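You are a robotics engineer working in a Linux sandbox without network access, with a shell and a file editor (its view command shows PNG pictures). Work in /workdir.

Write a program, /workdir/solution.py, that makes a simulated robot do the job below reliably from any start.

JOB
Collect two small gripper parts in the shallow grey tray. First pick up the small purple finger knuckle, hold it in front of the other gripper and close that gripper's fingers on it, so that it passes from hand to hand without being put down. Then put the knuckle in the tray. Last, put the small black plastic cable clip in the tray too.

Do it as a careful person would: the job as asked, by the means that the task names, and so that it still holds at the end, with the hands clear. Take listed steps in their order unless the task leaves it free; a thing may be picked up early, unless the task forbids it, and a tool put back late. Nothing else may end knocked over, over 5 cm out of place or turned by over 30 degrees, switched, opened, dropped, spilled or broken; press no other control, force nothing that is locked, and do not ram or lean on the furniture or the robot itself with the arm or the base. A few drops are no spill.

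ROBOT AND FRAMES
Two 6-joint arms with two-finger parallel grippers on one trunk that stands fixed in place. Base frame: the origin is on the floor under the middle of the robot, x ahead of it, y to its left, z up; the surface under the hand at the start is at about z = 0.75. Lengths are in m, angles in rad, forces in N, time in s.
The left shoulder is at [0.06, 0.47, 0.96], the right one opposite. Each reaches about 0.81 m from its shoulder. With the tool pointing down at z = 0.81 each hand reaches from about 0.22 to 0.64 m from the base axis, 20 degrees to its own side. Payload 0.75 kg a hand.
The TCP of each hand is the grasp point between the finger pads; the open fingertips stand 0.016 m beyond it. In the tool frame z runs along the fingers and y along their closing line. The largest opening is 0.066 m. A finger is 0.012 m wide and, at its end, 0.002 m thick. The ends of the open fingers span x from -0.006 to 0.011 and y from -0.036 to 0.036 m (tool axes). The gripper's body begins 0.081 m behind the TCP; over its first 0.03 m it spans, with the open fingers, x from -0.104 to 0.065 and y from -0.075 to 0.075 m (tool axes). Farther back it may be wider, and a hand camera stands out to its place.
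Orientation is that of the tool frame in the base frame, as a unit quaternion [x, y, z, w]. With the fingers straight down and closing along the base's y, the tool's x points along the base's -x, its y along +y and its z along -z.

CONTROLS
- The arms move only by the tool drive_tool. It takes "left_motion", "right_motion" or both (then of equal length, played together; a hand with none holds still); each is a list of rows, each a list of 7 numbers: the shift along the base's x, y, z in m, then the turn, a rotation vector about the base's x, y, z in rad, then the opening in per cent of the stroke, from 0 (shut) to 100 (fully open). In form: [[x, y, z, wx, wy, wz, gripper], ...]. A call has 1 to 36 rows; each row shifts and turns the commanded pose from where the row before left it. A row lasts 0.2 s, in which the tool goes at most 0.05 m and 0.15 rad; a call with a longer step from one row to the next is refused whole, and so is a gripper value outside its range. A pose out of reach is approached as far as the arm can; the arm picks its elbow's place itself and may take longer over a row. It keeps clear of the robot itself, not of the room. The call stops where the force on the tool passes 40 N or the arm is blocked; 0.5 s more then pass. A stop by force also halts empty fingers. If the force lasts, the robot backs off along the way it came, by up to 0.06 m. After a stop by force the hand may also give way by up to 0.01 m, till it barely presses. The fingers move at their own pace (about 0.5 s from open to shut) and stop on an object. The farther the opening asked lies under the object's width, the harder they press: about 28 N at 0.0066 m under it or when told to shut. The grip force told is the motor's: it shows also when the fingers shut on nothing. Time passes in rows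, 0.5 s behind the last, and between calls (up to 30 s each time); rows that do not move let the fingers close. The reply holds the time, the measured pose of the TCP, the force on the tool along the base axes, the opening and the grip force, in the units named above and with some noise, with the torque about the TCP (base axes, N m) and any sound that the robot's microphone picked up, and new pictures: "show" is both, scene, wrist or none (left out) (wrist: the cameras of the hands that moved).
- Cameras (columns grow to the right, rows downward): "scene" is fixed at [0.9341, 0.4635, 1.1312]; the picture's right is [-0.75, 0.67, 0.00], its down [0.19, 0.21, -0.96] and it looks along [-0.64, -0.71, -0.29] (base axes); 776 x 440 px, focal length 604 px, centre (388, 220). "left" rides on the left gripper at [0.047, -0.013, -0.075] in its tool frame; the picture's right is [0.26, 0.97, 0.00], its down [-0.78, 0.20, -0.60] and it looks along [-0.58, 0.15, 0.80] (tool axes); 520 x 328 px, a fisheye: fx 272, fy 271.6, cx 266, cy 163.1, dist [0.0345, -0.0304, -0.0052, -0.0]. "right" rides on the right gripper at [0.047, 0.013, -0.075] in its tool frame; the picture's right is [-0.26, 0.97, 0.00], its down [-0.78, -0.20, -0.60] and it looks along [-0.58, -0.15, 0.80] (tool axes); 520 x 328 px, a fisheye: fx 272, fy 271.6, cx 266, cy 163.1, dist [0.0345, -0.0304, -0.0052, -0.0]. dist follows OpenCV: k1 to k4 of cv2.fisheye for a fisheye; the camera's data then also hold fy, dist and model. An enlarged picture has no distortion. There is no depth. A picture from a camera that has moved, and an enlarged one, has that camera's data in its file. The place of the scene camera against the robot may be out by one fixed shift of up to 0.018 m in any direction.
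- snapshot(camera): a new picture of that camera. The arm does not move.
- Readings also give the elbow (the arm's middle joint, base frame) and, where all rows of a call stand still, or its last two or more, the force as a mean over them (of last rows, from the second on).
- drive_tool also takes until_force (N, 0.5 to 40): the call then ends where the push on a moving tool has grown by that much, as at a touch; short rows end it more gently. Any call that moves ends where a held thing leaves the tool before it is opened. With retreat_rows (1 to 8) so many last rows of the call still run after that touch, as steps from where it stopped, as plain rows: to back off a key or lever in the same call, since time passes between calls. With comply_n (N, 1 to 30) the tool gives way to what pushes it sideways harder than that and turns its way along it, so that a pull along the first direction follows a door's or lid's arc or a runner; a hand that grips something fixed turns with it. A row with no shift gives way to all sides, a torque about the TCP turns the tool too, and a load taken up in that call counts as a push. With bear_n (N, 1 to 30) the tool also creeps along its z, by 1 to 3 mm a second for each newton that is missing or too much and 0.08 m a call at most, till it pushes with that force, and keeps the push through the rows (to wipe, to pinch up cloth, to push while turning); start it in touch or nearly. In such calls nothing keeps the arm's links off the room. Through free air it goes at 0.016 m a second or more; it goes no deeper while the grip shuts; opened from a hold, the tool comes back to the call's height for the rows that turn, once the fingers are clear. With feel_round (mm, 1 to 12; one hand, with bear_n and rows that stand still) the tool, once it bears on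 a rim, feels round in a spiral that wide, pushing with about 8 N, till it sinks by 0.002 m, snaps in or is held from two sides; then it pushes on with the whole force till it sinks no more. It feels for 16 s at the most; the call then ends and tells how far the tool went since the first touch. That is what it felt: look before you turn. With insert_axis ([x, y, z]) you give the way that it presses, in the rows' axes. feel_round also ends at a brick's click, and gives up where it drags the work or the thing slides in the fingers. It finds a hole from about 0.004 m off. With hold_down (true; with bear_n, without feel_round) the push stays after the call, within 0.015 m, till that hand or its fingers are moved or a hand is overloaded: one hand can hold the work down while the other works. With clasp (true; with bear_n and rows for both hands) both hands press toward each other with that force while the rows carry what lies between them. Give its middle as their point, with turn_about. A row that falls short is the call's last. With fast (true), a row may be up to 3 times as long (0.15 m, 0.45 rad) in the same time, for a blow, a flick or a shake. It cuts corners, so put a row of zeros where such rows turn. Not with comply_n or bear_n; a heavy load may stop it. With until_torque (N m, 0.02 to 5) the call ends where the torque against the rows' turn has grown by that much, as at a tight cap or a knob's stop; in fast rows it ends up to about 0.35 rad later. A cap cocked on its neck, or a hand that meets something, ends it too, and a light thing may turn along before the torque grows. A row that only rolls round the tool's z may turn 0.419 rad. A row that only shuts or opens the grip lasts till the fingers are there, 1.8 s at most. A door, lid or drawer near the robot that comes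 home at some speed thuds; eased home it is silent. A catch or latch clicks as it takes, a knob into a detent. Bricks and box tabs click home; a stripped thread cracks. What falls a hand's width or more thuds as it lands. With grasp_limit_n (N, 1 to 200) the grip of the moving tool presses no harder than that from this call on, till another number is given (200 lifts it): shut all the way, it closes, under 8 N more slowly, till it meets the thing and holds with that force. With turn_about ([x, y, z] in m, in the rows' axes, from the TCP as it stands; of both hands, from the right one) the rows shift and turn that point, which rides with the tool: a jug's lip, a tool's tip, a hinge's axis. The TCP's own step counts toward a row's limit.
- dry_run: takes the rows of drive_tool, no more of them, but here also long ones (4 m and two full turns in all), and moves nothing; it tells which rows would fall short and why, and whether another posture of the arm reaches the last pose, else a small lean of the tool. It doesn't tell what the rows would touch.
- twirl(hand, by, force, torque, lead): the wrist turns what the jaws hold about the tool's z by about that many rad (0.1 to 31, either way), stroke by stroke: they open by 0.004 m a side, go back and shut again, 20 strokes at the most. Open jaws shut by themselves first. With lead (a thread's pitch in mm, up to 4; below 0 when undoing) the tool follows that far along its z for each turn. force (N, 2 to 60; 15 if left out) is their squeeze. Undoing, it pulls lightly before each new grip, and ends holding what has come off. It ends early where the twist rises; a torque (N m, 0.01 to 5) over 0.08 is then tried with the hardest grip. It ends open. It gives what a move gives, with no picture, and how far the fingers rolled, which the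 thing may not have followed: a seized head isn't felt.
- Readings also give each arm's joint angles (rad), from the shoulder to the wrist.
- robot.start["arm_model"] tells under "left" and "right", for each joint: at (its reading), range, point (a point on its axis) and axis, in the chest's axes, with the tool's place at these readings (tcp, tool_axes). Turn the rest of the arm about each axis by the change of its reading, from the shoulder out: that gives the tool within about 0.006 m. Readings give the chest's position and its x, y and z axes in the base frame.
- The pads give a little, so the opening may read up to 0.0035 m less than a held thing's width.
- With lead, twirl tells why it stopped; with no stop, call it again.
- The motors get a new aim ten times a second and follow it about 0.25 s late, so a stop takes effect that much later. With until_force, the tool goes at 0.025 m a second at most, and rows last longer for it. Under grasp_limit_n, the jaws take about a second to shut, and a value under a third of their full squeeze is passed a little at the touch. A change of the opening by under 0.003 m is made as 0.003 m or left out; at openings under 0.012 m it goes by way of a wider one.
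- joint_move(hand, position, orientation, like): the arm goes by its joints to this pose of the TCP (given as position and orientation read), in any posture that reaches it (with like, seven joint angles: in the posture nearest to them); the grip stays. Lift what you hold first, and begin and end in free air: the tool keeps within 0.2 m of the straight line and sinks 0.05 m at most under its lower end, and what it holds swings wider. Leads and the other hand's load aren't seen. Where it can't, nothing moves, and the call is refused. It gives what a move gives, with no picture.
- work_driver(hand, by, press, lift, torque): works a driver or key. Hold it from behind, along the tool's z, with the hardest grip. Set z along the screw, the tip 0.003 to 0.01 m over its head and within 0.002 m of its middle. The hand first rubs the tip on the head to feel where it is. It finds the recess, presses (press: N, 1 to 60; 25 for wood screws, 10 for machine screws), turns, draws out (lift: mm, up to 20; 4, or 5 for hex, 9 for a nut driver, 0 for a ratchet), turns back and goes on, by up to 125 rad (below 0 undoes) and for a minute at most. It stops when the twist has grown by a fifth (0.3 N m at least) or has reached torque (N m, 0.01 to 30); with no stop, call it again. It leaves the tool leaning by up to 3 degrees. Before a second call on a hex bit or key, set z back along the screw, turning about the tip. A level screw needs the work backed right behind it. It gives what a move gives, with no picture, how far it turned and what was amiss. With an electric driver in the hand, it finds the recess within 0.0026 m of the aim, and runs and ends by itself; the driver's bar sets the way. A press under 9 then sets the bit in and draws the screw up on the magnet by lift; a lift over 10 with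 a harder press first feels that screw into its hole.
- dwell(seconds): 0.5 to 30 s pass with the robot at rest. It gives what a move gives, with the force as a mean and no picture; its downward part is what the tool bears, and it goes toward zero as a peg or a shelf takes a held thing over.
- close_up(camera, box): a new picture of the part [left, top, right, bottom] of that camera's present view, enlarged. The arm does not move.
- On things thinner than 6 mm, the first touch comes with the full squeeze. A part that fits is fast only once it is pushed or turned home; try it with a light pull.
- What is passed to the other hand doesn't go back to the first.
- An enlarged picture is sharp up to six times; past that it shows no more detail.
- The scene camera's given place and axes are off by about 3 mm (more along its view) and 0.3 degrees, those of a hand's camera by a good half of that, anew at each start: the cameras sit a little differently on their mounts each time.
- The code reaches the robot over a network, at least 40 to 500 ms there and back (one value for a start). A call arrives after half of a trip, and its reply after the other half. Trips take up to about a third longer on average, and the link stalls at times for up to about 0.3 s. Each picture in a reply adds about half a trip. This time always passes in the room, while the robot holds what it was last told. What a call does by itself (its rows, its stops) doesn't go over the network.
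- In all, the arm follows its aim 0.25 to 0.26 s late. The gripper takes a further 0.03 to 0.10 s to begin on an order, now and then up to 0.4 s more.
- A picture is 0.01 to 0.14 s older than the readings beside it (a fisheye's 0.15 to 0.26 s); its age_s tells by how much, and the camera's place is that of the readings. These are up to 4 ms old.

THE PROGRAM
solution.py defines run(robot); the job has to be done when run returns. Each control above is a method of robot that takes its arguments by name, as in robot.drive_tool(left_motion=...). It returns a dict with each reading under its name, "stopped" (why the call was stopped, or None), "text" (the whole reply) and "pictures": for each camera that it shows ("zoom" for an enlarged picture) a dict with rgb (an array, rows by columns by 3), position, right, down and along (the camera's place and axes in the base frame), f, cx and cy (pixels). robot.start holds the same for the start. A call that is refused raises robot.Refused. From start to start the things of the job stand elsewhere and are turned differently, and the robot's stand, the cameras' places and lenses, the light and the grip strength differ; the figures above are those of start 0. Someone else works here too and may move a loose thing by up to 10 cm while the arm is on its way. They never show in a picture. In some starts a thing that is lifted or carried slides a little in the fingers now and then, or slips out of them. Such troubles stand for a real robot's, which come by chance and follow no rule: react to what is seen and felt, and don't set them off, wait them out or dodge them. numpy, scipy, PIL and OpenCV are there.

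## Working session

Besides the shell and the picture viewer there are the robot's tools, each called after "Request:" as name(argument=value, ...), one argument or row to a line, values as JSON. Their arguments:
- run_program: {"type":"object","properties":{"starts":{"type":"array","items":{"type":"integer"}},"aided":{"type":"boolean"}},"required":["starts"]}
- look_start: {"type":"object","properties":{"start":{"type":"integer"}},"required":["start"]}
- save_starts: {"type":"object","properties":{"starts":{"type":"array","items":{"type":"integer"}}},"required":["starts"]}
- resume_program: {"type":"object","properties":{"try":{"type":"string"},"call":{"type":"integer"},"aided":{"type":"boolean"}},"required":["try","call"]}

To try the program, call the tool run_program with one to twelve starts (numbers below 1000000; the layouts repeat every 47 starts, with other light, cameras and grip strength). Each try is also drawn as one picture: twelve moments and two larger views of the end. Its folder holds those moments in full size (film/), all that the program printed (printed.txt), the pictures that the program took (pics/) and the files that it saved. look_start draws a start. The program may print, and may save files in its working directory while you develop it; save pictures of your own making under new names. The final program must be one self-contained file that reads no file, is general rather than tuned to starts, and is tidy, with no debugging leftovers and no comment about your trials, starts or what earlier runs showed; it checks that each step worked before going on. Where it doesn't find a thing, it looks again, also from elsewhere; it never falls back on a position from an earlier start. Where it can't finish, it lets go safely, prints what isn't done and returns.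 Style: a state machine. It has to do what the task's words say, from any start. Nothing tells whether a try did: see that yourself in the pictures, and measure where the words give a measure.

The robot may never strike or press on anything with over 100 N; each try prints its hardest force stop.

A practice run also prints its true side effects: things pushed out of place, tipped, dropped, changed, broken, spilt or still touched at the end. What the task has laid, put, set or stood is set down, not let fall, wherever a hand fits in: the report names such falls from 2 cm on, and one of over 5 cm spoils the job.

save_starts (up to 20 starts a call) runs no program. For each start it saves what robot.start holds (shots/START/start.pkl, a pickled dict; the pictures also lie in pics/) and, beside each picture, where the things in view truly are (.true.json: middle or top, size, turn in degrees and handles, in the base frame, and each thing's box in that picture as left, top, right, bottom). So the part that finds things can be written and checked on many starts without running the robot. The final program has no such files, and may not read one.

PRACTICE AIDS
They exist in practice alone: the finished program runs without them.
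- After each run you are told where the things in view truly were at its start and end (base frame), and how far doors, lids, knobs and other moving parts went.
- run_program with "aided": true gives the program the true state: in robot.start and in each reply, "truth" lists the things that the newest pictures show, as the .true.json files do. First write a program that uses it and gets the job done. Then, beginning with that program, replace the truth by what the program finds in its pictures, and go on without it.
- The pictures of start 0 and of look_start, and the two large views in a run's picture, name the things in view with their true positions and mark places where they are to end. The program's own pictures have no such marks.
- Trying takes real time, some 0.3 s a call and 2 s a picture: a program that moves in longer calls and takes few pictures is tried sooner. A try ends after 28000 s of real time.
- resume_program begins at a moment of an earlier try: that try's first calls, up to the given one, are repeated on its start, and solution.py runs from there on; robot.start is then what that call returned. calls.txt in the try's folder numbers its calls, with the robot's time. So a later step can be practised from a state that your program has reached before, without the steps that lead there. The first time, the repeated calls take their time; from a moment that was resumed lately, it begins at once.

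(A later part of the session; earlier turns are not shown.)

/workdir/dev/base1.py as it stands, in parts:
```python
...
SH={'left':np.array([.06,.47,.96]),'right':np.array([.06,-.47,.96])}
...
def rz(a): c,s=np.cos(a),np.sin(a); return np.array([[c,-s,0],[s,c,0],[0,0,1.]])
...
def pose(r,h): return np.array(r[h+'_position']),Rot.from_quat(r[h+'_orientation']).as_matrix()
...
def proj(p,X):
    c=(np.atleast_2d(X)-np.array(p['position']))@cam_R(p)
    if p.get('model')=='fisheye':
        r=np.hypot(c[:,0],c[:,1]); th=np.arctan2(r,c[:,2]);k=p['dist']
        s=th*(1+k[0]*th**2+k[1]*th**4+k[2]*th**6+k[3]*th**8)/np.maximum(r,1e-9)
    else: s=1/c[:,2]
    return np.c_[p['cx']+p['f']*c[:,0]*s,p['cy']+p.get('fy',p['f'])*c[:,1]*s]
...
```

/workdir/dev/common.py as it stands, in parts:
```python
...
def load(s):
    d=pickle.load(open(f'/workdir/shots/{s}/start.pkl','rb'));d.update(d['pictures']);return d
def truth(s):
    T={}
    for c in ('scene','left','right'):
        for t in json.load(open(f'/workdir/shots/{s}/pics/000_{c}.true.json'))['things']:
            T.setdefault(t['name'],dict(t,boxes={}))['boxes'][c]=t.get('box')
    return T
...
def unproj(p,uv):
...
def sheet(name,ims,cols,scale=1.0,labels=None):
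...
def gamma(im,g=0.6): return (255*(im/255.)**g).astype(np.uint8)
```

View /workdir/view/z.png

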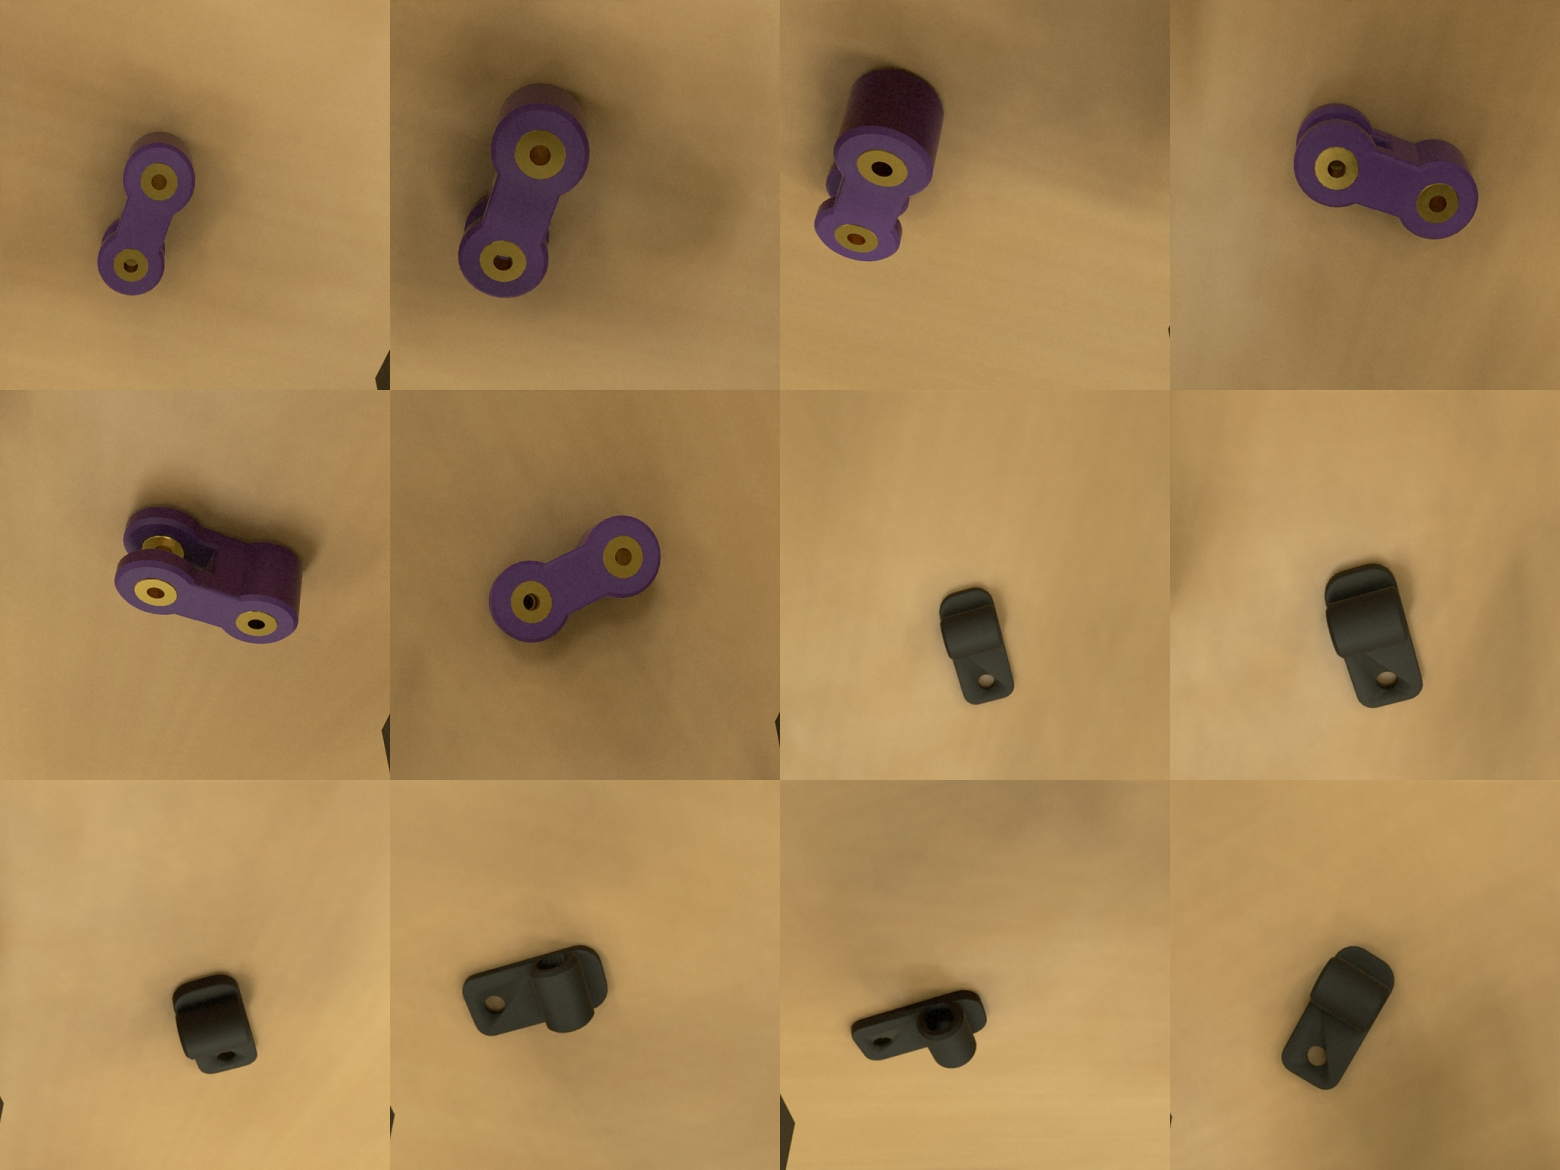

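View /workdir/view/w.png

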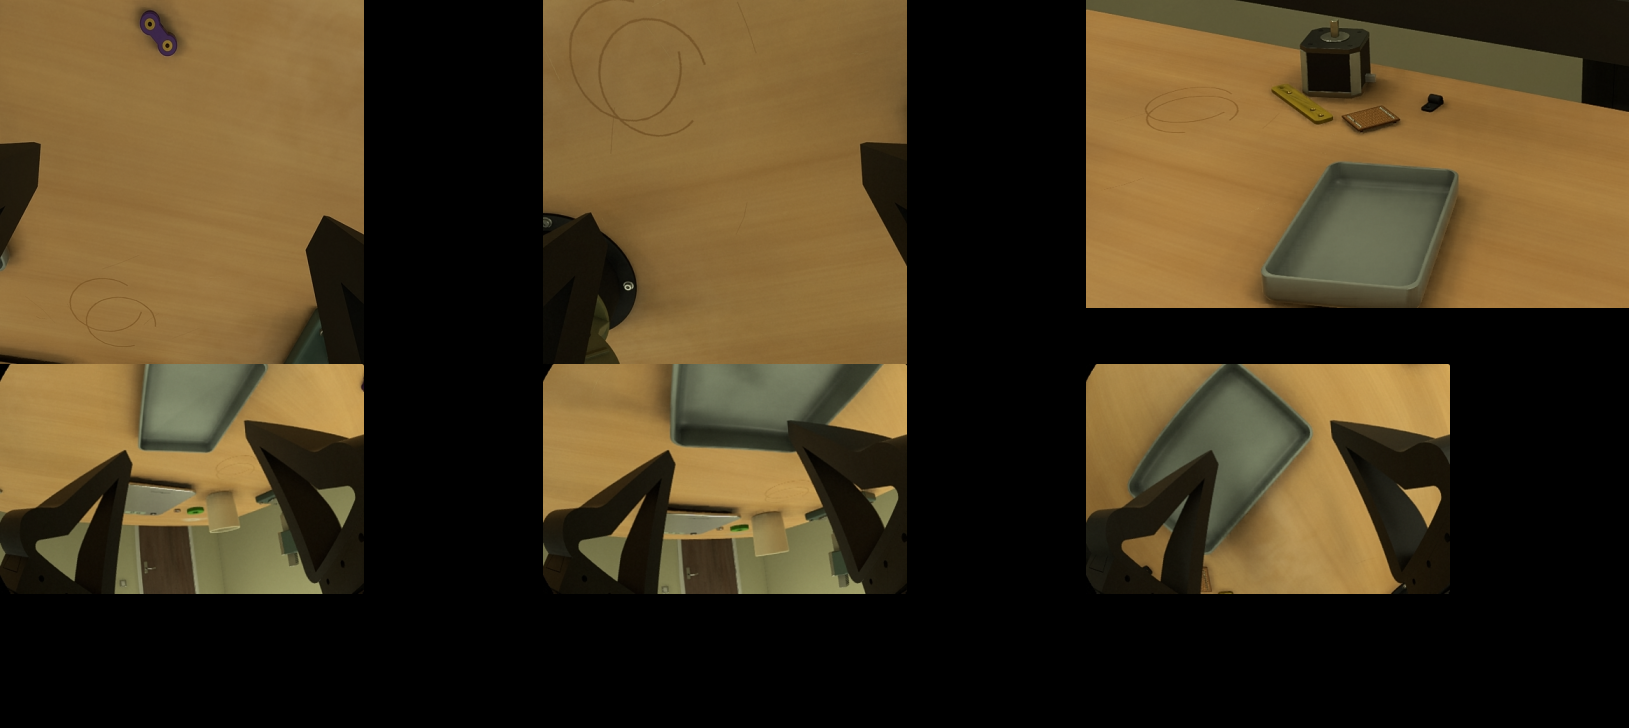

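```bash
cd /workdir/dev; cat > vis0.py <<'E'
from common import *
from scipy.spatial.transform import Rotation as Rot
from scipy.ndimage import map_coordinates, gaussian_filter1d
exec(open('/workdir/dev/base1.py').read())
def slab(outline,z0,z1,bevel=0.):
    o=np.asarray(outline,float); c=o.mean(0); 
    inner=c+(o-c)*(1-bevel/np.abs(o-c).max(0))
    rings=[(inner,z0),(o,z0+bevel),(o,z1-bevel),(inner,z1)] if bevel else [(o,z0),(o,z1)]
    return np.vstack([np.c_[a,np.full(len(a),z)] for a,z in rings])
def rrect(cx,hx,hy,r,n=8):
    return np.vstack([np.c_[cx+sx*(hx-r)+r*np.cos(a),sy*(hy-r)+r*np.sin(a)] for k,(sx,sy) in enumerate(((1,1),(-1,1),(-1,-1),(1,-1))) for a in [np.linspace(k,k+1,n)*np.pi/2]])
def knuckle(r=7,r2=7,a=9,w=5,h=6,s=3,x0=0,b=.6):
    P=[slab(rrect(-a,r,r,r),-h,h,b),slab(rrect((x0-a)/2,(x0+a)/2,w,0,1),-h,h,b)]
    for z0,z1 in ((-h,-s),(s,h)): P+=[slab(rrect(a,r2,r2,r2),z0,z1,b),slab(rrect(0,a,w,0,1),z0,z1,b)]
    return [p/1000 for p in P]
def clip(l=13,w=6,t=2,rc=3,xc=4,zc=4.5,r=4.5,w2=6,b=.3):
    tube=slab(rrect(xc,r,r,r),-w2,w2,b)[:,[0,2,1]]+[0,0,zc]
    return [(p-[0,0,4.5])/1000 for p in (slab(rrect(0,l,w,rc),0,t,b),tube)]
def outline(rgb,mask,n=240):
    c=max(cv2.findContours(mask.astype(np.uint8),cv2.RETR_EXTERNAL,cv2.CHAIN_APPROX_NONE)[0],key=len)[:,0].astype(float)
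    c=gaussian_filter1d(c,2,axis=0,mode='wrap'); t=np.roll(c,-2,0)-np.roll(c,2,0)
    nrm=np.c_[-t[:,1],t[:,0]]/np.maximum(np.linalg.norm(t,axis=1),1e-6)[:,None]
    k=np.linspace(0,len(c),min(n,len(c)),endpoint=False).astype(int); c,nrm=c[k],nrm[k]
    s=np.arange(-5,5.1,.5); pts=c[:,None]+s[None,:,None]*nrm[:,None]
    im=cv2.GaussianBlur(rgb.astype(np.float32),(0,0),.8)
    prof=np.stack([map_coordinates(im[...,i],[pts[...,1],pts[...,0]],order=1,mode='nearest') for i in range(3)],-1)
    g=np.sum(np.diff(prof,axis=1)**2,-1); g=np.maximum(g-.4*g.max(1,keepdims=True),0)+1e-9
    off=(g*(s[1:]+s[:-1])/2).sum(1)/g.sum(1)
    return c+off[:,None]*nrm+0.5
def gaps(pieces,o,rays,p,R,jac=True):
    z=rays.mean(0); z/=np.linalg.norm(z); x=np.cross(z,[.36,.48,.8]); x/=np.linalg.norm(x); V=np.array([x,np.cross(z,x),z])
    d=rays@V.T; uv=d[:,:2]/d[:,2:]
    best=np.full(len(uv),np.inf); N=np.zeros((len(uv),2)); X=np.zeros((len(uv),3))
    for P in pieces:
        W=(P@R.T+p-o)@V.T; w=W[:,:2]/W[:,2:]
        i=cv2.convexHull((w*1000).astype(np.float32),returnPoints=False)[:,0]; j=np.roll(i,-1)
        e=w[j]-w[i]; L=np.maximum(np.linalg.norm(e,axis=1),1e-12); n=np.c_[e[:,1],-e[:,0]]/L[:,None]
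        D=uv@n.T-(n*w[i]).sum(1); D[:,L<1e-6]=-9; k=D.argmax(1); dist=D[np.arange(len(uv)),k]
        m=dist<best; k=k[m]; best[m]=dist[m]; N[m]=n[k]
        t=np.clip(((uv[m]-w[i[k]])*e[k]).sum(1)/L[k]**2,0,1)[:,None]; X[m]=W[i[k]]*(1-t)+W[j[k]]*t
    G=np.c_[N,-(N*X[:,:2]).sum(1)/X[:,2]]/X[:,2:]@V
    return best,-np.c_[G,np.cross(X@V+o-p,G)]
def fit(pieces,o,rays,p,R,sig_rot=.06,sig=.0015,iters=25):
    R0=R
    for it in range(iters):
        r,J=gaps(pieces,o,rays,p,R); s=sig*max(1,12*.7**it)
        w=np.where(r>0,1/np.sqrt(1+(r/s)**2),1/(1+(r/s)**2)**1.5)/(s*3)**2
        H=J.T@(J*w[:,None]); b=-J.T@(r*w)
        Pm=np.diag(np.r_[np.zeros(3),1/np.array([sig_rot,sig_rot,1.])**2])
        b-=Pm@np.r_[0,0,0,Rot.from_matrix(R@R0.T).as_rotvec()]
        d=np.linalg.solve(H+Pm+np.diag([1e4]*3+[10]*3),b)
        p=p+d[:3]; R=Rot.from_rotvec(d[3:]).as_matrix()@R
    r,_=gaps(pieces,o,rays,p,R)
    return p,R,r
def biggest(m):
    n,l,st,_=cv2.connectedComponentsWithStats(m.astype(np.uint8)); return l==1+st[1:,4].argmax()
def mask_of(name,rgb):
    f=cv2.GaussianBlur(rgb.astype(np.float32),(0,0),1.2); R,G,B=f[...,0],f[...,1],f[...,2]
    if name=='knuckle': return biggest(((R+B)/2-G)/(G+20)>.06)
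    m=R<.45*np.median(R); n,l,st,c=cv2.connectedComponentsWithStats(m.astype(np.uint8))
    ok=[i for i in range(1,n) if st[i,4]>1500 and st[i,0]>0 and st[i,1]>0 and st[i,0]+st[i,2]<m.shape[1] and st[i,1]+st[i,3]<m.shape[0]]
    return l==min(ok,key=lambda i:np.linalg.norm(c[i]-np.array(m.shape[::-1])/2))
def draw(pic,pieces,p,R,pts=None):
    im=gamma(pic['rgb'],.7).copy()
    for P in pieces:
        u=proj(pic,P@R.T+p)-.5; cv2.polylines(im,[cv2.convexHull(np.round(u*16).astype(np.int32))],True,(0,255,0),1,cv2.LINE_AA,4)
    if pts is not None:
        for u in pts: cv2.circle(im,tuple(np.round(u-.5).astype(int)),1,(255,0,0),-1)
    return im
E
cat > shape.py <<'E'
from vis0 import *
from scipy.optimize import least_squares
import time
np.set_printoptions(precision=2,suppress=True,linewidth=200)
for name,full,make,x0 in (('knuckle','small purple finger knuckle',knuckle,[7,7,9,5,6,3,0,.6]),('clip','black cable clip',clip,[13,6,2,3,4,4.5,4.5,6,.3])):
    V=[]
    for run in ('006_start6','006_start31'):
        log=pickle.load(open(f'/workdir/runs/{run}/log.pkl','rb'))
        T={t['name']:t for t in log[0][2]['truth']}[full]
        for t,a,r in log:
            if t in('zoom_'+name,'scene_'+name):
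                pic=r['pictures']['zoom']
                try: m=mask_of(name,pic['rgb'])
                except Exception as e: print('nomask',t); continue
                pts=outline(pic['rgb'],m); rays=unproj(pic,pts); o=np.array(pic['position'])
                d=rays.mean(0); p=o+d/np.linalg.norm(d)*np.linalg.norm(o-T['centre'])
                sig=1/pic['f']
                res=[fit(make(*x0),o,rays,p,rz(np.radians(T['yaw']+k)),sig=sig*1.5,sig_rot=.06 if t[0]=='z' else .01) for k in (0,180)]
                k=int(np.argmin([np.mean(np.minimum(abs(x[2]),5*sig)) for x in res]))
                V.append(dict(t=t,k=k,pic=pic,pts=pts,rays=rays,o=o,p=res[k][0],R=res[k][1],T=T,sig=sig,a=a))
    def fun(x):
        P=make(*x[:len(x0)]); out=[]
        for i,v in enumerate(V):
            d=x[len(x0)+6*i:len(x0)+6*i+6]
            out.append(gaps(P,v['o'],v['rays'],v['p']+d[:3]/1000,Rot.from_rotvec(d[3:]/50).as_matrix()@v['R'])[0]/v['sig'])
        out.append([100*((2*x[2]+x[0]+x[1]-32) if name=='knuckle' else x[0]-13)]); out.append((x[:len(x0)]-x0)*.3)
        return np.concatenate(out)
    x=np.r_[x0,np.zeros(6*len(V))].astype(float)
    s=least_squares(fun,x,loss='cauchy',diff_step=None,x_scale=1,max_nfev=25,jac=lambda x:np.array([(fun(x+e*.01)-f0)/.01 for f0 in [fun(x)] for e in np.eye(len(x))]).T)
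    print(name,s.x[:len(x0)]); P=make(*s.x[:len(x0)]); ims=[]
    for v in V:
        t0=time.time(); p,R,r=fit(P,v['o'],v['rays'],v['p'],rz(np.radians(v['T']['yaw']+180*v['k'])),sig=v['sig'],sig_rot=.06 if v['t'][0]=='z' else .01)
        print(v['t'],v['k'],'dp',(p-v['T']['centre'])*1000,'dR',np.degrees(Rot.from_matrix(R@rz(np.radians(v['T']['yaw']+180*v['k'])).T).as_rotvec()),'res px %.2f'%np.median(abs(r)/v['sig']),'%.2fs'%(time.time()-t0))
        if v['t'][0]=='z': ims.append(draw(v['pic'],P,p,R,v['pts'])[60:460,60:460])
    sheet(name+'.png',ims[:6],3)
E
python3 shape.py
```

```text
knuckle [7.   7.01 9.   4.8  6.03 2.73 0.   0.47]
scene_knuckle 1 dp [ 11.81 -11.74  -8.94] dR [ 0.03 -0.16  0.29] res px 0.21 0.03s
zoom_knuckle 1 dp [  1.21 -10.44   0.59] dR [-0.75 -2.61 -5.85] res px 0.17 0.02s
zoom_knuckle 0 dp [-1.15 -9.87  0.43] dR [-0.84 -2.56 -6.03] res px 0.27 0.03s
zoom_knuckle 1 dp [ -8.98 -16.52   3.7 ] dR [ 0.22 -1.84 -6.94] res px 0.32 0.03s
zoom_knuckle 0 dp [-1.97 -8.02  0.64] dR [-0.39 -2.47 -5.83] res px 0.17 0.03s
zoom_knuckle 1 dp [-2.02 -8.05  0.35] dR [-0.98 -0.73 -5.62] res px 0.36 0.03s
zoom_knuckle 0 dp [-0.44 -4.37 -4.31] dR [-1.05 -3.82 -4.93] res px 0.15 0.03s
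scene_knuckle 1 dp [ 2.85 11.27 -7.3 ] dR [-0.13  0.09 -0.05] res px 0.27 0.03s
zoom_knuckle 1 dp [-2.99  5.82  0.25] dR [0.02 1.59 2.97] res px 0.16 0.03s
zoom_knuckle 1 dp [-1.64  6.39  0.43] dR [-0.18  1.75  3.12] res px 0.22 0.03s
zoom_knuckle 1 dp [-2.52  9.22 -1.2 ] dR [0.2  0.98 3.06] res px 0.27 0.03s
zoom_knuckle 0 dp [-0.29  6.93  0.64] dR [-0.22  1.    3.28] res px 0.17 0.03s
zoom_knuckle 1 dp [ 5.98 13.02 -0.13] dR [-1.36  0.33  3.09] res px 0.32 0.03s
zoom_knuckle 1 dp [-0.89  3.28  4.36] dR [-0.08  2.03  2.69] res px 0.16 0.03s
clip [12.71  5.9   2.87  3.49  4.93  5.03  4.46  5.88  0.58]
scene_clip 0 dp [-1.75  5.15  2.04] dR [-0.1   0.01 -0.23] res px 0.17 0.01s
zoom_clip 0 dp [ 3.39 -9.72  0.41] dR [-3.25  0.76  0.82] res px 0.14 0.01s
zoom_clip 0 dp [ 3.99 -8.   -0.26] dR [-3.53  0.53  0.84] res px 0.15 0.02s
zoom_clip 0 dp [ 5.8  -7.54  4.56] dR [-4.27  0.17 -0.15] res px 0.33 0.02s
zoom_clip 0 dp [ 3.26 -8.55  0.52] dR [-2.46 -0.08  0.47] res px 0.24 0.02s
zoom_clip 0 dp [13.19 -7.63  1.58] dR [-2.02 -1.69 -0.35] res px 0.23 0.02s
zoom_clip 0 dp [ 1.86 -6.56  2.15] dR [-1.86  2.21  1.67] res px 0.20 0.02s
scene_clip 0 dp [16.55 19.07 -0.64] dR [-0.17 -0.18 -0.82] res px 0.26 0.02s
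zoom_clip 0 dp [-1.68  5.79  3.01] dR [ 0.55 -1.26 -2.43] res px 0.11 0.01s
zoom_clip 0 dp [-4.16  5.97  4.19] dR [-0.51 -4.89 -1.96] res px 1.08 0.02s
zoom_clip 0 dp [-6.5   7.04  0.87] dR [ 2.05 -0.93 -1.76] res px 0.20 0.02s
zoom_clip 0 dp [-1.02  3.64  2.18] dR [ 1.46 -2.01 -2.98] res px 0.19 0.01s
zoom_clip 0 dp [ -0.28 -11.33   6.65] dR [ 0.83  7.55 15.51] res px 2.03 0.02s
zoom_clip 0 dp [-4.2   6.43 22.45] dR [-2.74  1.91 -3.61] res px 3.68 0.02s
```

```bash
cd /workdir/dev; sed -i 's/sheet(name+.\.png.,ims\[:6\],3)/sheet(name+".png",ims[2:5]+ims[7:8]+ims[10:],3)/' shape.py; python3 shape.py >/dev/null
```

```text
(no output)
```

View /workdir/view/clip.png

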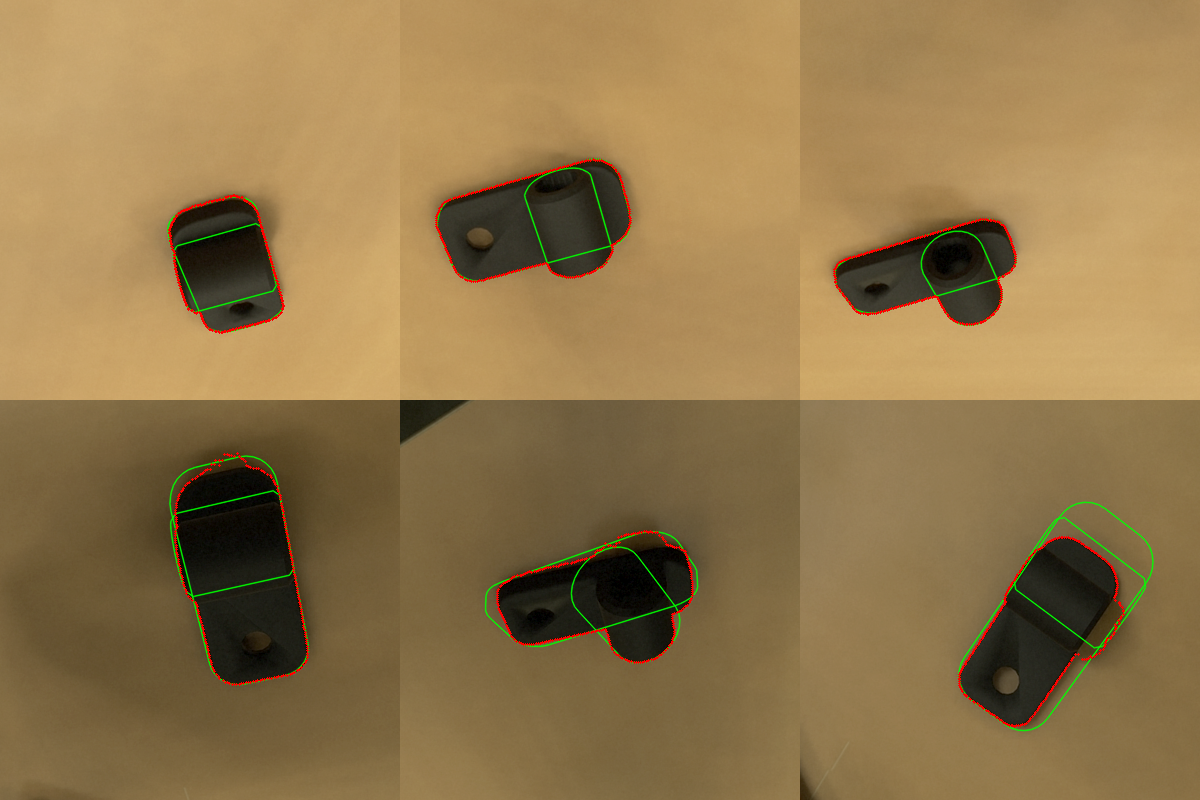

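```bash
cd /workdir/dev; python3 - <<'E'
s=open('vis0.py').read()
s=s.replace("m=R<.45*np.median(R);","m=(R<.55*np.median(R))&(R-B<.22*np.median(R-B));")
s=s.replace("w=np.where(r>0,1/np.sqrt(1+(r/s)**2),1/(1+(r/s)**2)**1.5)/(s*3)**2","w=1/(1+(r/s)**2)**1.5/(s*3)**2")
open('vis0.py','w').write(s)
s=open('shape.py').read()
s=s.replace("P=make(*x[:len(x0)]); out=[]","x=x.copy(); x[0]=x0[0] if name=='clip' else x[0]; P=make(*x[:len(x0)]); out=[]").replace("[13,6,2,3,4,4.5,4.5,6,.3]","[13,6,2.9,3.5,5,5,4.5,6,.5]")
open('shape.py','w').write(s)
E
python3 shape.py | tail -15
cat > fing.py <<'E'
from vis0 import *
from scipy.optimize import least_squares
np.set_printoptions(precision=2,suppress=True,linewidth=200)
def fingers(gap,x0=-3,x1=7,s0=.3,s1=.3,t0=2,st=.36,lean=.05,zt=16,H=28):
    out=[]
    for sg in (1,-1):
        out.append(np.array([[x,sg*(gap/2+y),zt-h] for h in (0,H) for x in (x0-s0*h,x1+s1*h) for y in (lean*h,t0+st*h)])/1000)
    return out
x0=np.array([-3,7,.3,.3,2,.36,.05,16.])
V=[]
def add(pic,r,h,key,gap):
    p,R=pose(r,h); rgb=pic['rgb']; f=cv2.GaussianBlur(rgb.astype(np.float32),(0,0),.7)
    m=f[...,0]<.45*np.percentile(f[...,0],80)
    rays=[]
    for P in fingers(gap):
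        tip=P[:4].mean(0); u=proj(pic,R@tip+p)[0]; n,l=cv2.connectedComponents(m.astype(np.uint8))
        ui=proj(pic,R@(P[:4].mean(0)*.75+P[4:].mean(0)*.25)+p)[0].astype(int)
        k=l[ui[1],ui[0]]
        if not k: return
        pts=outline(rgb,l==k,100000); pts=pts[np.linalg.norm(pts-u,axis=1)<pic['f']*.13]; rays.append(unproj(pic,pts[::max(1,len(pts)//50)])@R)
    V.append(dict(key=key,gap=gap,rays=np.vstack(rays),o=R.T@(pic['position']-p),pic=pic,p=p,R=R,sig=.3/272))
for s in range(0,60,2):
    d=load(s)
    for h in SH: add(d[h],d,h,(s,h),66)
log=pickle.load(open('/workdir/runs/004_start1/log.pkl','rb'))
for t,r in log:
    if t in('down','half'): add(r['pictures']['left'],r,'left','r4',66 if t=='down' else 33)
keys=list(dict.fromkeys(v['key'] for v in V)); off={k:np.zeros(3) for k in keys}
def res(v,x,o): return gaps(fingers(v['gap'],*x),v['o'],v['rays'],o/1000,np.eye(3))[0]/v['sig']
x=x0.copy()
for rnd,sc in enumerate((10,5,2,1,1,1)):
    for k in keys:
        off[k]=least_squares(lambda o:np.concatenate([res(v,x,o) for v in V if v['key']==k]+[o/1.5]),off[k]+1e-3,loss='cauchy',f_scale=sc,diff_step=None,jac='3-point').x
    def fun(y):
        return np.concatenate([res(v,y[:8],off[v['key']]+y[8:]*([1,1,1] if v['key']=='r4' or v['key'][1]=='left' else [1,-1,1]))*(4 if v['key']=='r4' else 1) for v in V])
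    O=np.array([off[k]*([1,1,1] if k=='r4' or k[1]=='left' else [1,-1,1]) for k in keys]); mean=O.mean(0)
    x[0]+=mean[0];x[1]+=mean[0];x[7]+=mean[2]
    for k in keys: off[k]=off[k]-[mean[0],0,mean[2]]
    y=least_squares(lambda y:fun(np.r_[y,0,0,0]),x,loss='cauchy',f_scale=sc,x_scale=[1,1,.05,.05,1,.05,.05,1],jac=lambda y:np.array([(fun(np.r_[y+e*.002,0,0,0])-f0)/.002 for f0 in [fun(np.r_[y,0,0,0])] for e in np.eye(8)]).T,max_nfev=10).x
    x=y; print(x,'mean',mean,'sd',O.std(0),'med',np.median(abs(fun(np.r_[x,0,0,0]))))
for h in SH: print(h,np.mean([off[k] for k in keys if k[1]==h],0))
print(off['r4'])
ims=[]
for v in V[:4]+V[-2:]:
    pic=dict(v['pic']); k=3
    pic['rgb']=cv2.resize(pic['rgb'],None,fx=k,fy=k,interpolation=cv2.INTER_CUBIC)
    for a in ('f','fy','cx','cy'): pic[a]*=k
    ims.append(draw(pic,fingers(v['gap'],*x),v['p']+v['R']@off[v['key']]/1000,v['R'])[200:620,380:1200])
sheet('z.png',ims,2,.8)
E
time python3 fing.py
```

```text
clip [-95.28   6.02   3.01   3.62   5.05   5.14   4.57   6.     0.61]
scene_clip 0 dp [ 10.1  -11.2   -8.32] dR [-0.03  0.04 -0.41] res px 1.89 0.01s
zoom_clip 0 dp [  3.77 -11.13  -3.23] dR [-1.65  0.93  0.48] res px 0.32 0.01s
zoom_clip 0 dp [ 4.4  -9.37 -2.85] dR [-2.08  0.69  0.51] res px 0.34 0.01s
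zoom_clip 0 dp [  7.33 -11.15   1.55] dR [ 1.33  1.88 -0.02] res px 1.68 0.01s
zoom_clip 0 dp [ 4.56 -8.42 -2.59] dR [-0.51  1.15  1.27] res px 0.17 0.01s
zoom_clip 0 dp [16.43 -6.71 -0.79] dR [-0.81 -1.01  1.33] res px 0.14 0.02s
zoom_clip 0 dp [ 1.69 -7.05 -1.54] dR [-1.59  1.2   1.47] res px 0.21 0.02s
scene_clip 0 dp [ 2.86 11.56 -7.76] dR [-0.06 -0.01 -0.87] res px 0.31 0.01s
zoom_clip 0 dp [-0.68  5.62 -0.17] dR [ 0.78 -0.19 -2.46] res px 0.15 0.01s
zoom_clip 0 dp [-1.3   5.59 -0.47] dR [ 0.81 -0.48 -2.45] res px 0.22 0.01s
zoom_clip 0 dp [-2.74  6.85 -2.48] dR [1.9  1.13 0.3 ] res px 2.77 0.01s
zoom_clip 0 dp [-0.68  4.92 -0.79] dR [ 1.19 -0.53 -2.33] res px 0.16 0.01s
zoom_clip 0 dp [-0.01 -0.66 -1.12] dR [ 2.12 -0.58 -4.32] res px 0.61 0.01s
zoom_clip 0 dp [-1.2   4.18 -2.16] dR [ 0.11 -0.41 -2.3 ] res px 0.22 0.01s
[-1.96  7.92  0.33  0.22  1.78  0.37  0.08 16.91] mean [ 0.59 -0.14  0.36] sd [1.67 1.14 4.43] med 0.6644236722961164
[-1.87  8.    0.33  0.22  1.79  0.38  0.08 16.78] mean [ 0.08 -0.12 -0.17] sd [1.55 1.08 4.17] med 0.5102542978904593
[-1.83  8.02  0.33  0.2   1.81  0.43  0.08 16.75] mean [ 0.03 -0.12 -0.05] sd [1.54 1.07 4.09] med 0.4661538533617852
[-1.83  8.01  0.34  0.19  1.82  0.46  0.09 16.78] mean [-0.   -0.11  0.03] sd [1.57 1.08 4.24] med 0.42824359506116405
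[-1.83  8.01  0.34  0.19  1.83  0.47  0.09 16.8 ] mean [ 0.   -0.11  0.01] sd [1.58 1.08 4.28] med 0.42824717706446097
[-1.83  8.01  0.34  0.19  1.83  0.48  0.09 16.81] mean [ 0.   -0.11  0.01] sd [1.59 1.08 4.32] med 0.42483187494457714
left [ 0.26 -0.01 -1.38]
right [-0.26  0.19  1.49]
[-0.25 -0.36 -3.39]
real	0m19.194s
user	0m22.648s
sys	0m0.500s
```

View /workdir/view/z.png

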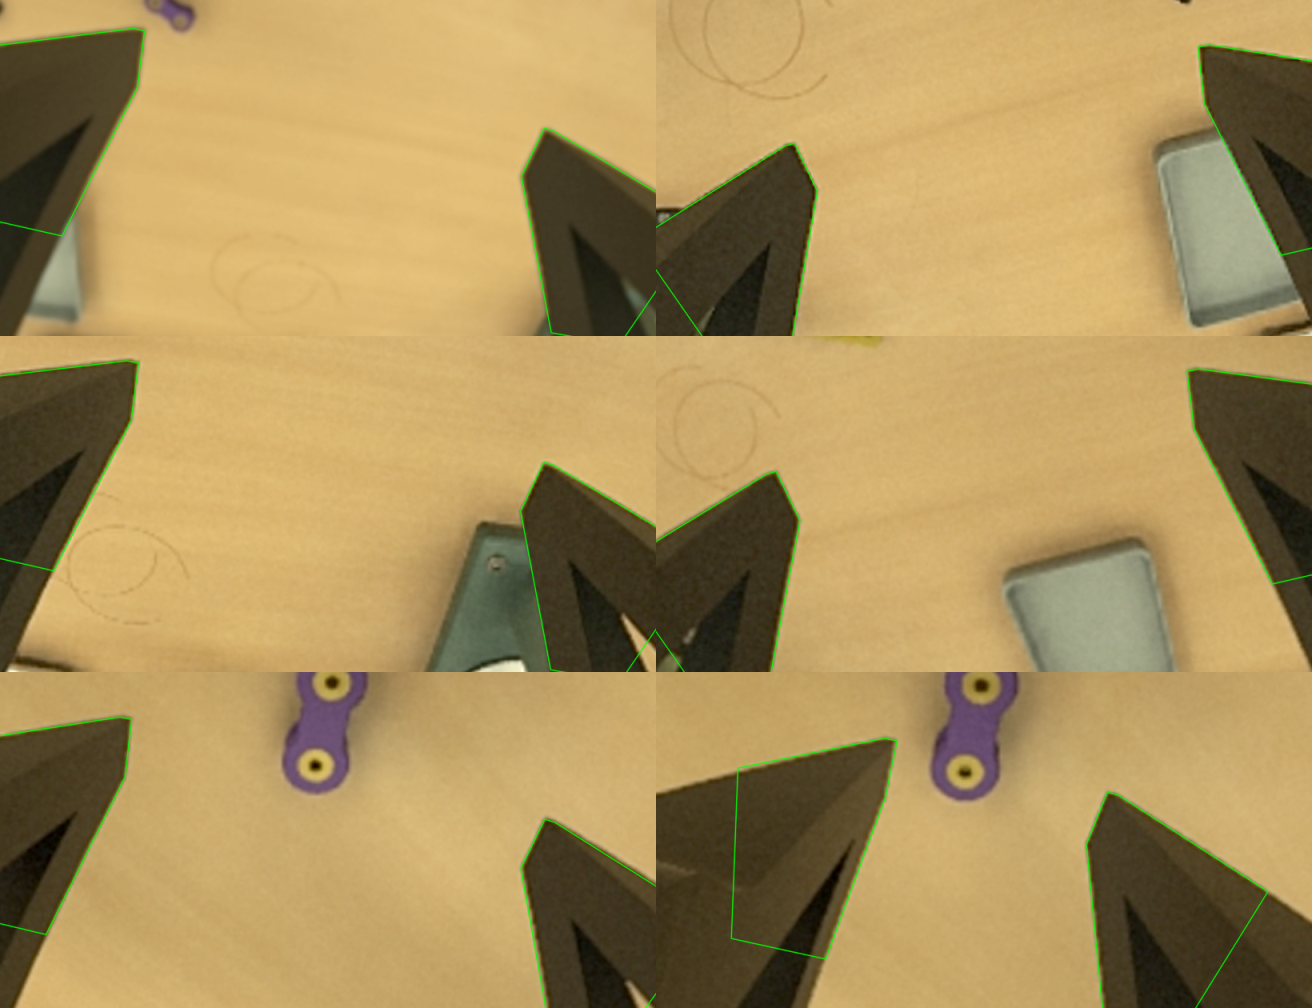

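```bash
cd /workdir/dev; cat >> fing.py <<'E'
O=np.array([off[k]*([1,1,1] if k=='r4' or k[1]=='left' else [1,-1,1]) for k in keys])
print('median',np.median(O,0),'mad',1.48*np.median(abs(O-np.median(O,0)),0)); print(np.sort(O[:,2]))
for h in SH: print(h,np.median([off[k] for k in keys if k[1]==h],0))
# free gap offset on run 4
vs=[v for v in V if v['key']=='r4']
f=lambda y:np.concatenate([gaps(fingers(v['gap']+y[3],*x),v['o'],v['rays'],y[:3]/1000,np.eye(3))[0]/v['sig'] for v in vs])
print(least_squares(f,np.r_[off['r4'],.1],loss='cauchy',jac='3-point',diff_step=.01).x)
E
python3 fing.py | tail -9; python3 - <<'E'
from common import *
np.set_printoptions(precision=2,suppress=True,linewidth=200)
G=np.array([[x,y,.75] for x in np.arange(.32,.7,.01) for y in np.arange(-.25,.26,.01)])
S={k:[] for k in('wood','tray','kn','clip','fing')}
for s in range(60):
    d=load(s);T=truth(s)
    for c in('scene','left','right'):
        p=d[c];im=p['rgb'].astype(float);u=proj(p,G).astype(int);ok=(u>=0).all(1)&(u[:,0]<im.shape[1])&(u[:,1]<im.shape[0]);px=im[u[ok,1],u[ok,0]]
        px=px[px[:,0]>.7*np.percentile(px[:,0],85)];w=np.median(px,0);S['wood'].append([w[1],w[0]/w[1],w[2]/w[1]])
        im=im/w*[195,150,80]
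        if c!='scene':
            v=np.median(im[200:230,10:30].reshape(-1,3) if 0 else im[260:300,(40 if c=='left' else 460):(60 if c=='left' else 480)].reshape(-1,3),0);S['fing'].append([v[1],v[0]/v[1],v[2]/v[1]]);continue
        for k,n,f in(('tray','parts tray',lambda q:q[:,2]/q[:,0]),('kn','small purple finger knuckle',lambda q:q[:,2]-q[:,1]),('clip','black cable clip',lambda q:-q[:,0])):
            b=T[n]['boxes'][c];q=im[b[1]:b[3],b[0]:b[2]].reshape(-1,3)+1e-3;v=np.median(q[f(q)>=np.percentile(f(q),65)],0);S[k].append([v[1],v[0]/v[1],v[2]/v[1]])
for k,v in S.items(): print(k,np.percentile(v,[0,5,50,95,100],axis=0).T.ravel())
E
```

```text
left [ 0.26 -0.01 -1.38]
right [-0.26  0.19  1.49]
[-0.25 -0.36 -3.39]
median [-0.37 -0.36 -0.59] mad [1.51 0.89 2.25]
[-5.47 -4.76 -4.31 -4.22 -3.73 -3.39 -3.19 -3.09 -2.96 -2.9  -2.73 -2.62 -2.33 -2.3  -2.19 -1.99 -1.95 -1.93 -1.71 -1.53 -1.49 -1.47 -1.28 -1.22 -1.01 -0.89 -0.82 -0.81 -0.75 -0.71 -0.59 -0.58 -0.44
 -0.18 -0.12 -0.03 -0.02 -0.02  0.21  0.26  0.44  0.49  0.49  0.57  0.71  0.93  0.95  1.12  1.24  1.3   1.39  1.4   1.55  1.65  1.8   2.42  2.55  2.6   6.55 19.71 21.4 ]
left [ 0.1  -0.4  -1.18]
right [-0.63  0.28 -0.07]
[-0.37 -0.33 -3.12  0.16]
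wood [ 98.   124.95 144.   171.   191.     1.16   1.23   1.28   1.34   1.37   0.46   0.48   0.52   0.55   0.56]
tray [111.4  121.91 136.97 144.29 150.91   0.93   0.94   0.95   0.97   1.03   0.7    0.78   0.82   0.84   0.84]
kn [19.47 23.65 28.47 45.99 51.26  1.49  1.55  1.76  1.99  2.12  1.18  1.42  1.7   1.95  2.03]
clip [    0.       1.06    15.82    22.5     24.27     1.16     1.24     1.52     9.97 10647.55     0.       0.       0.07     0.46     1.  ]
fing [10.23 12.57 19.32 22.77 24.81  1.    1.08  1.23  1.3   1.35  0.34  0.35  0.42  0.49  0.53]
```

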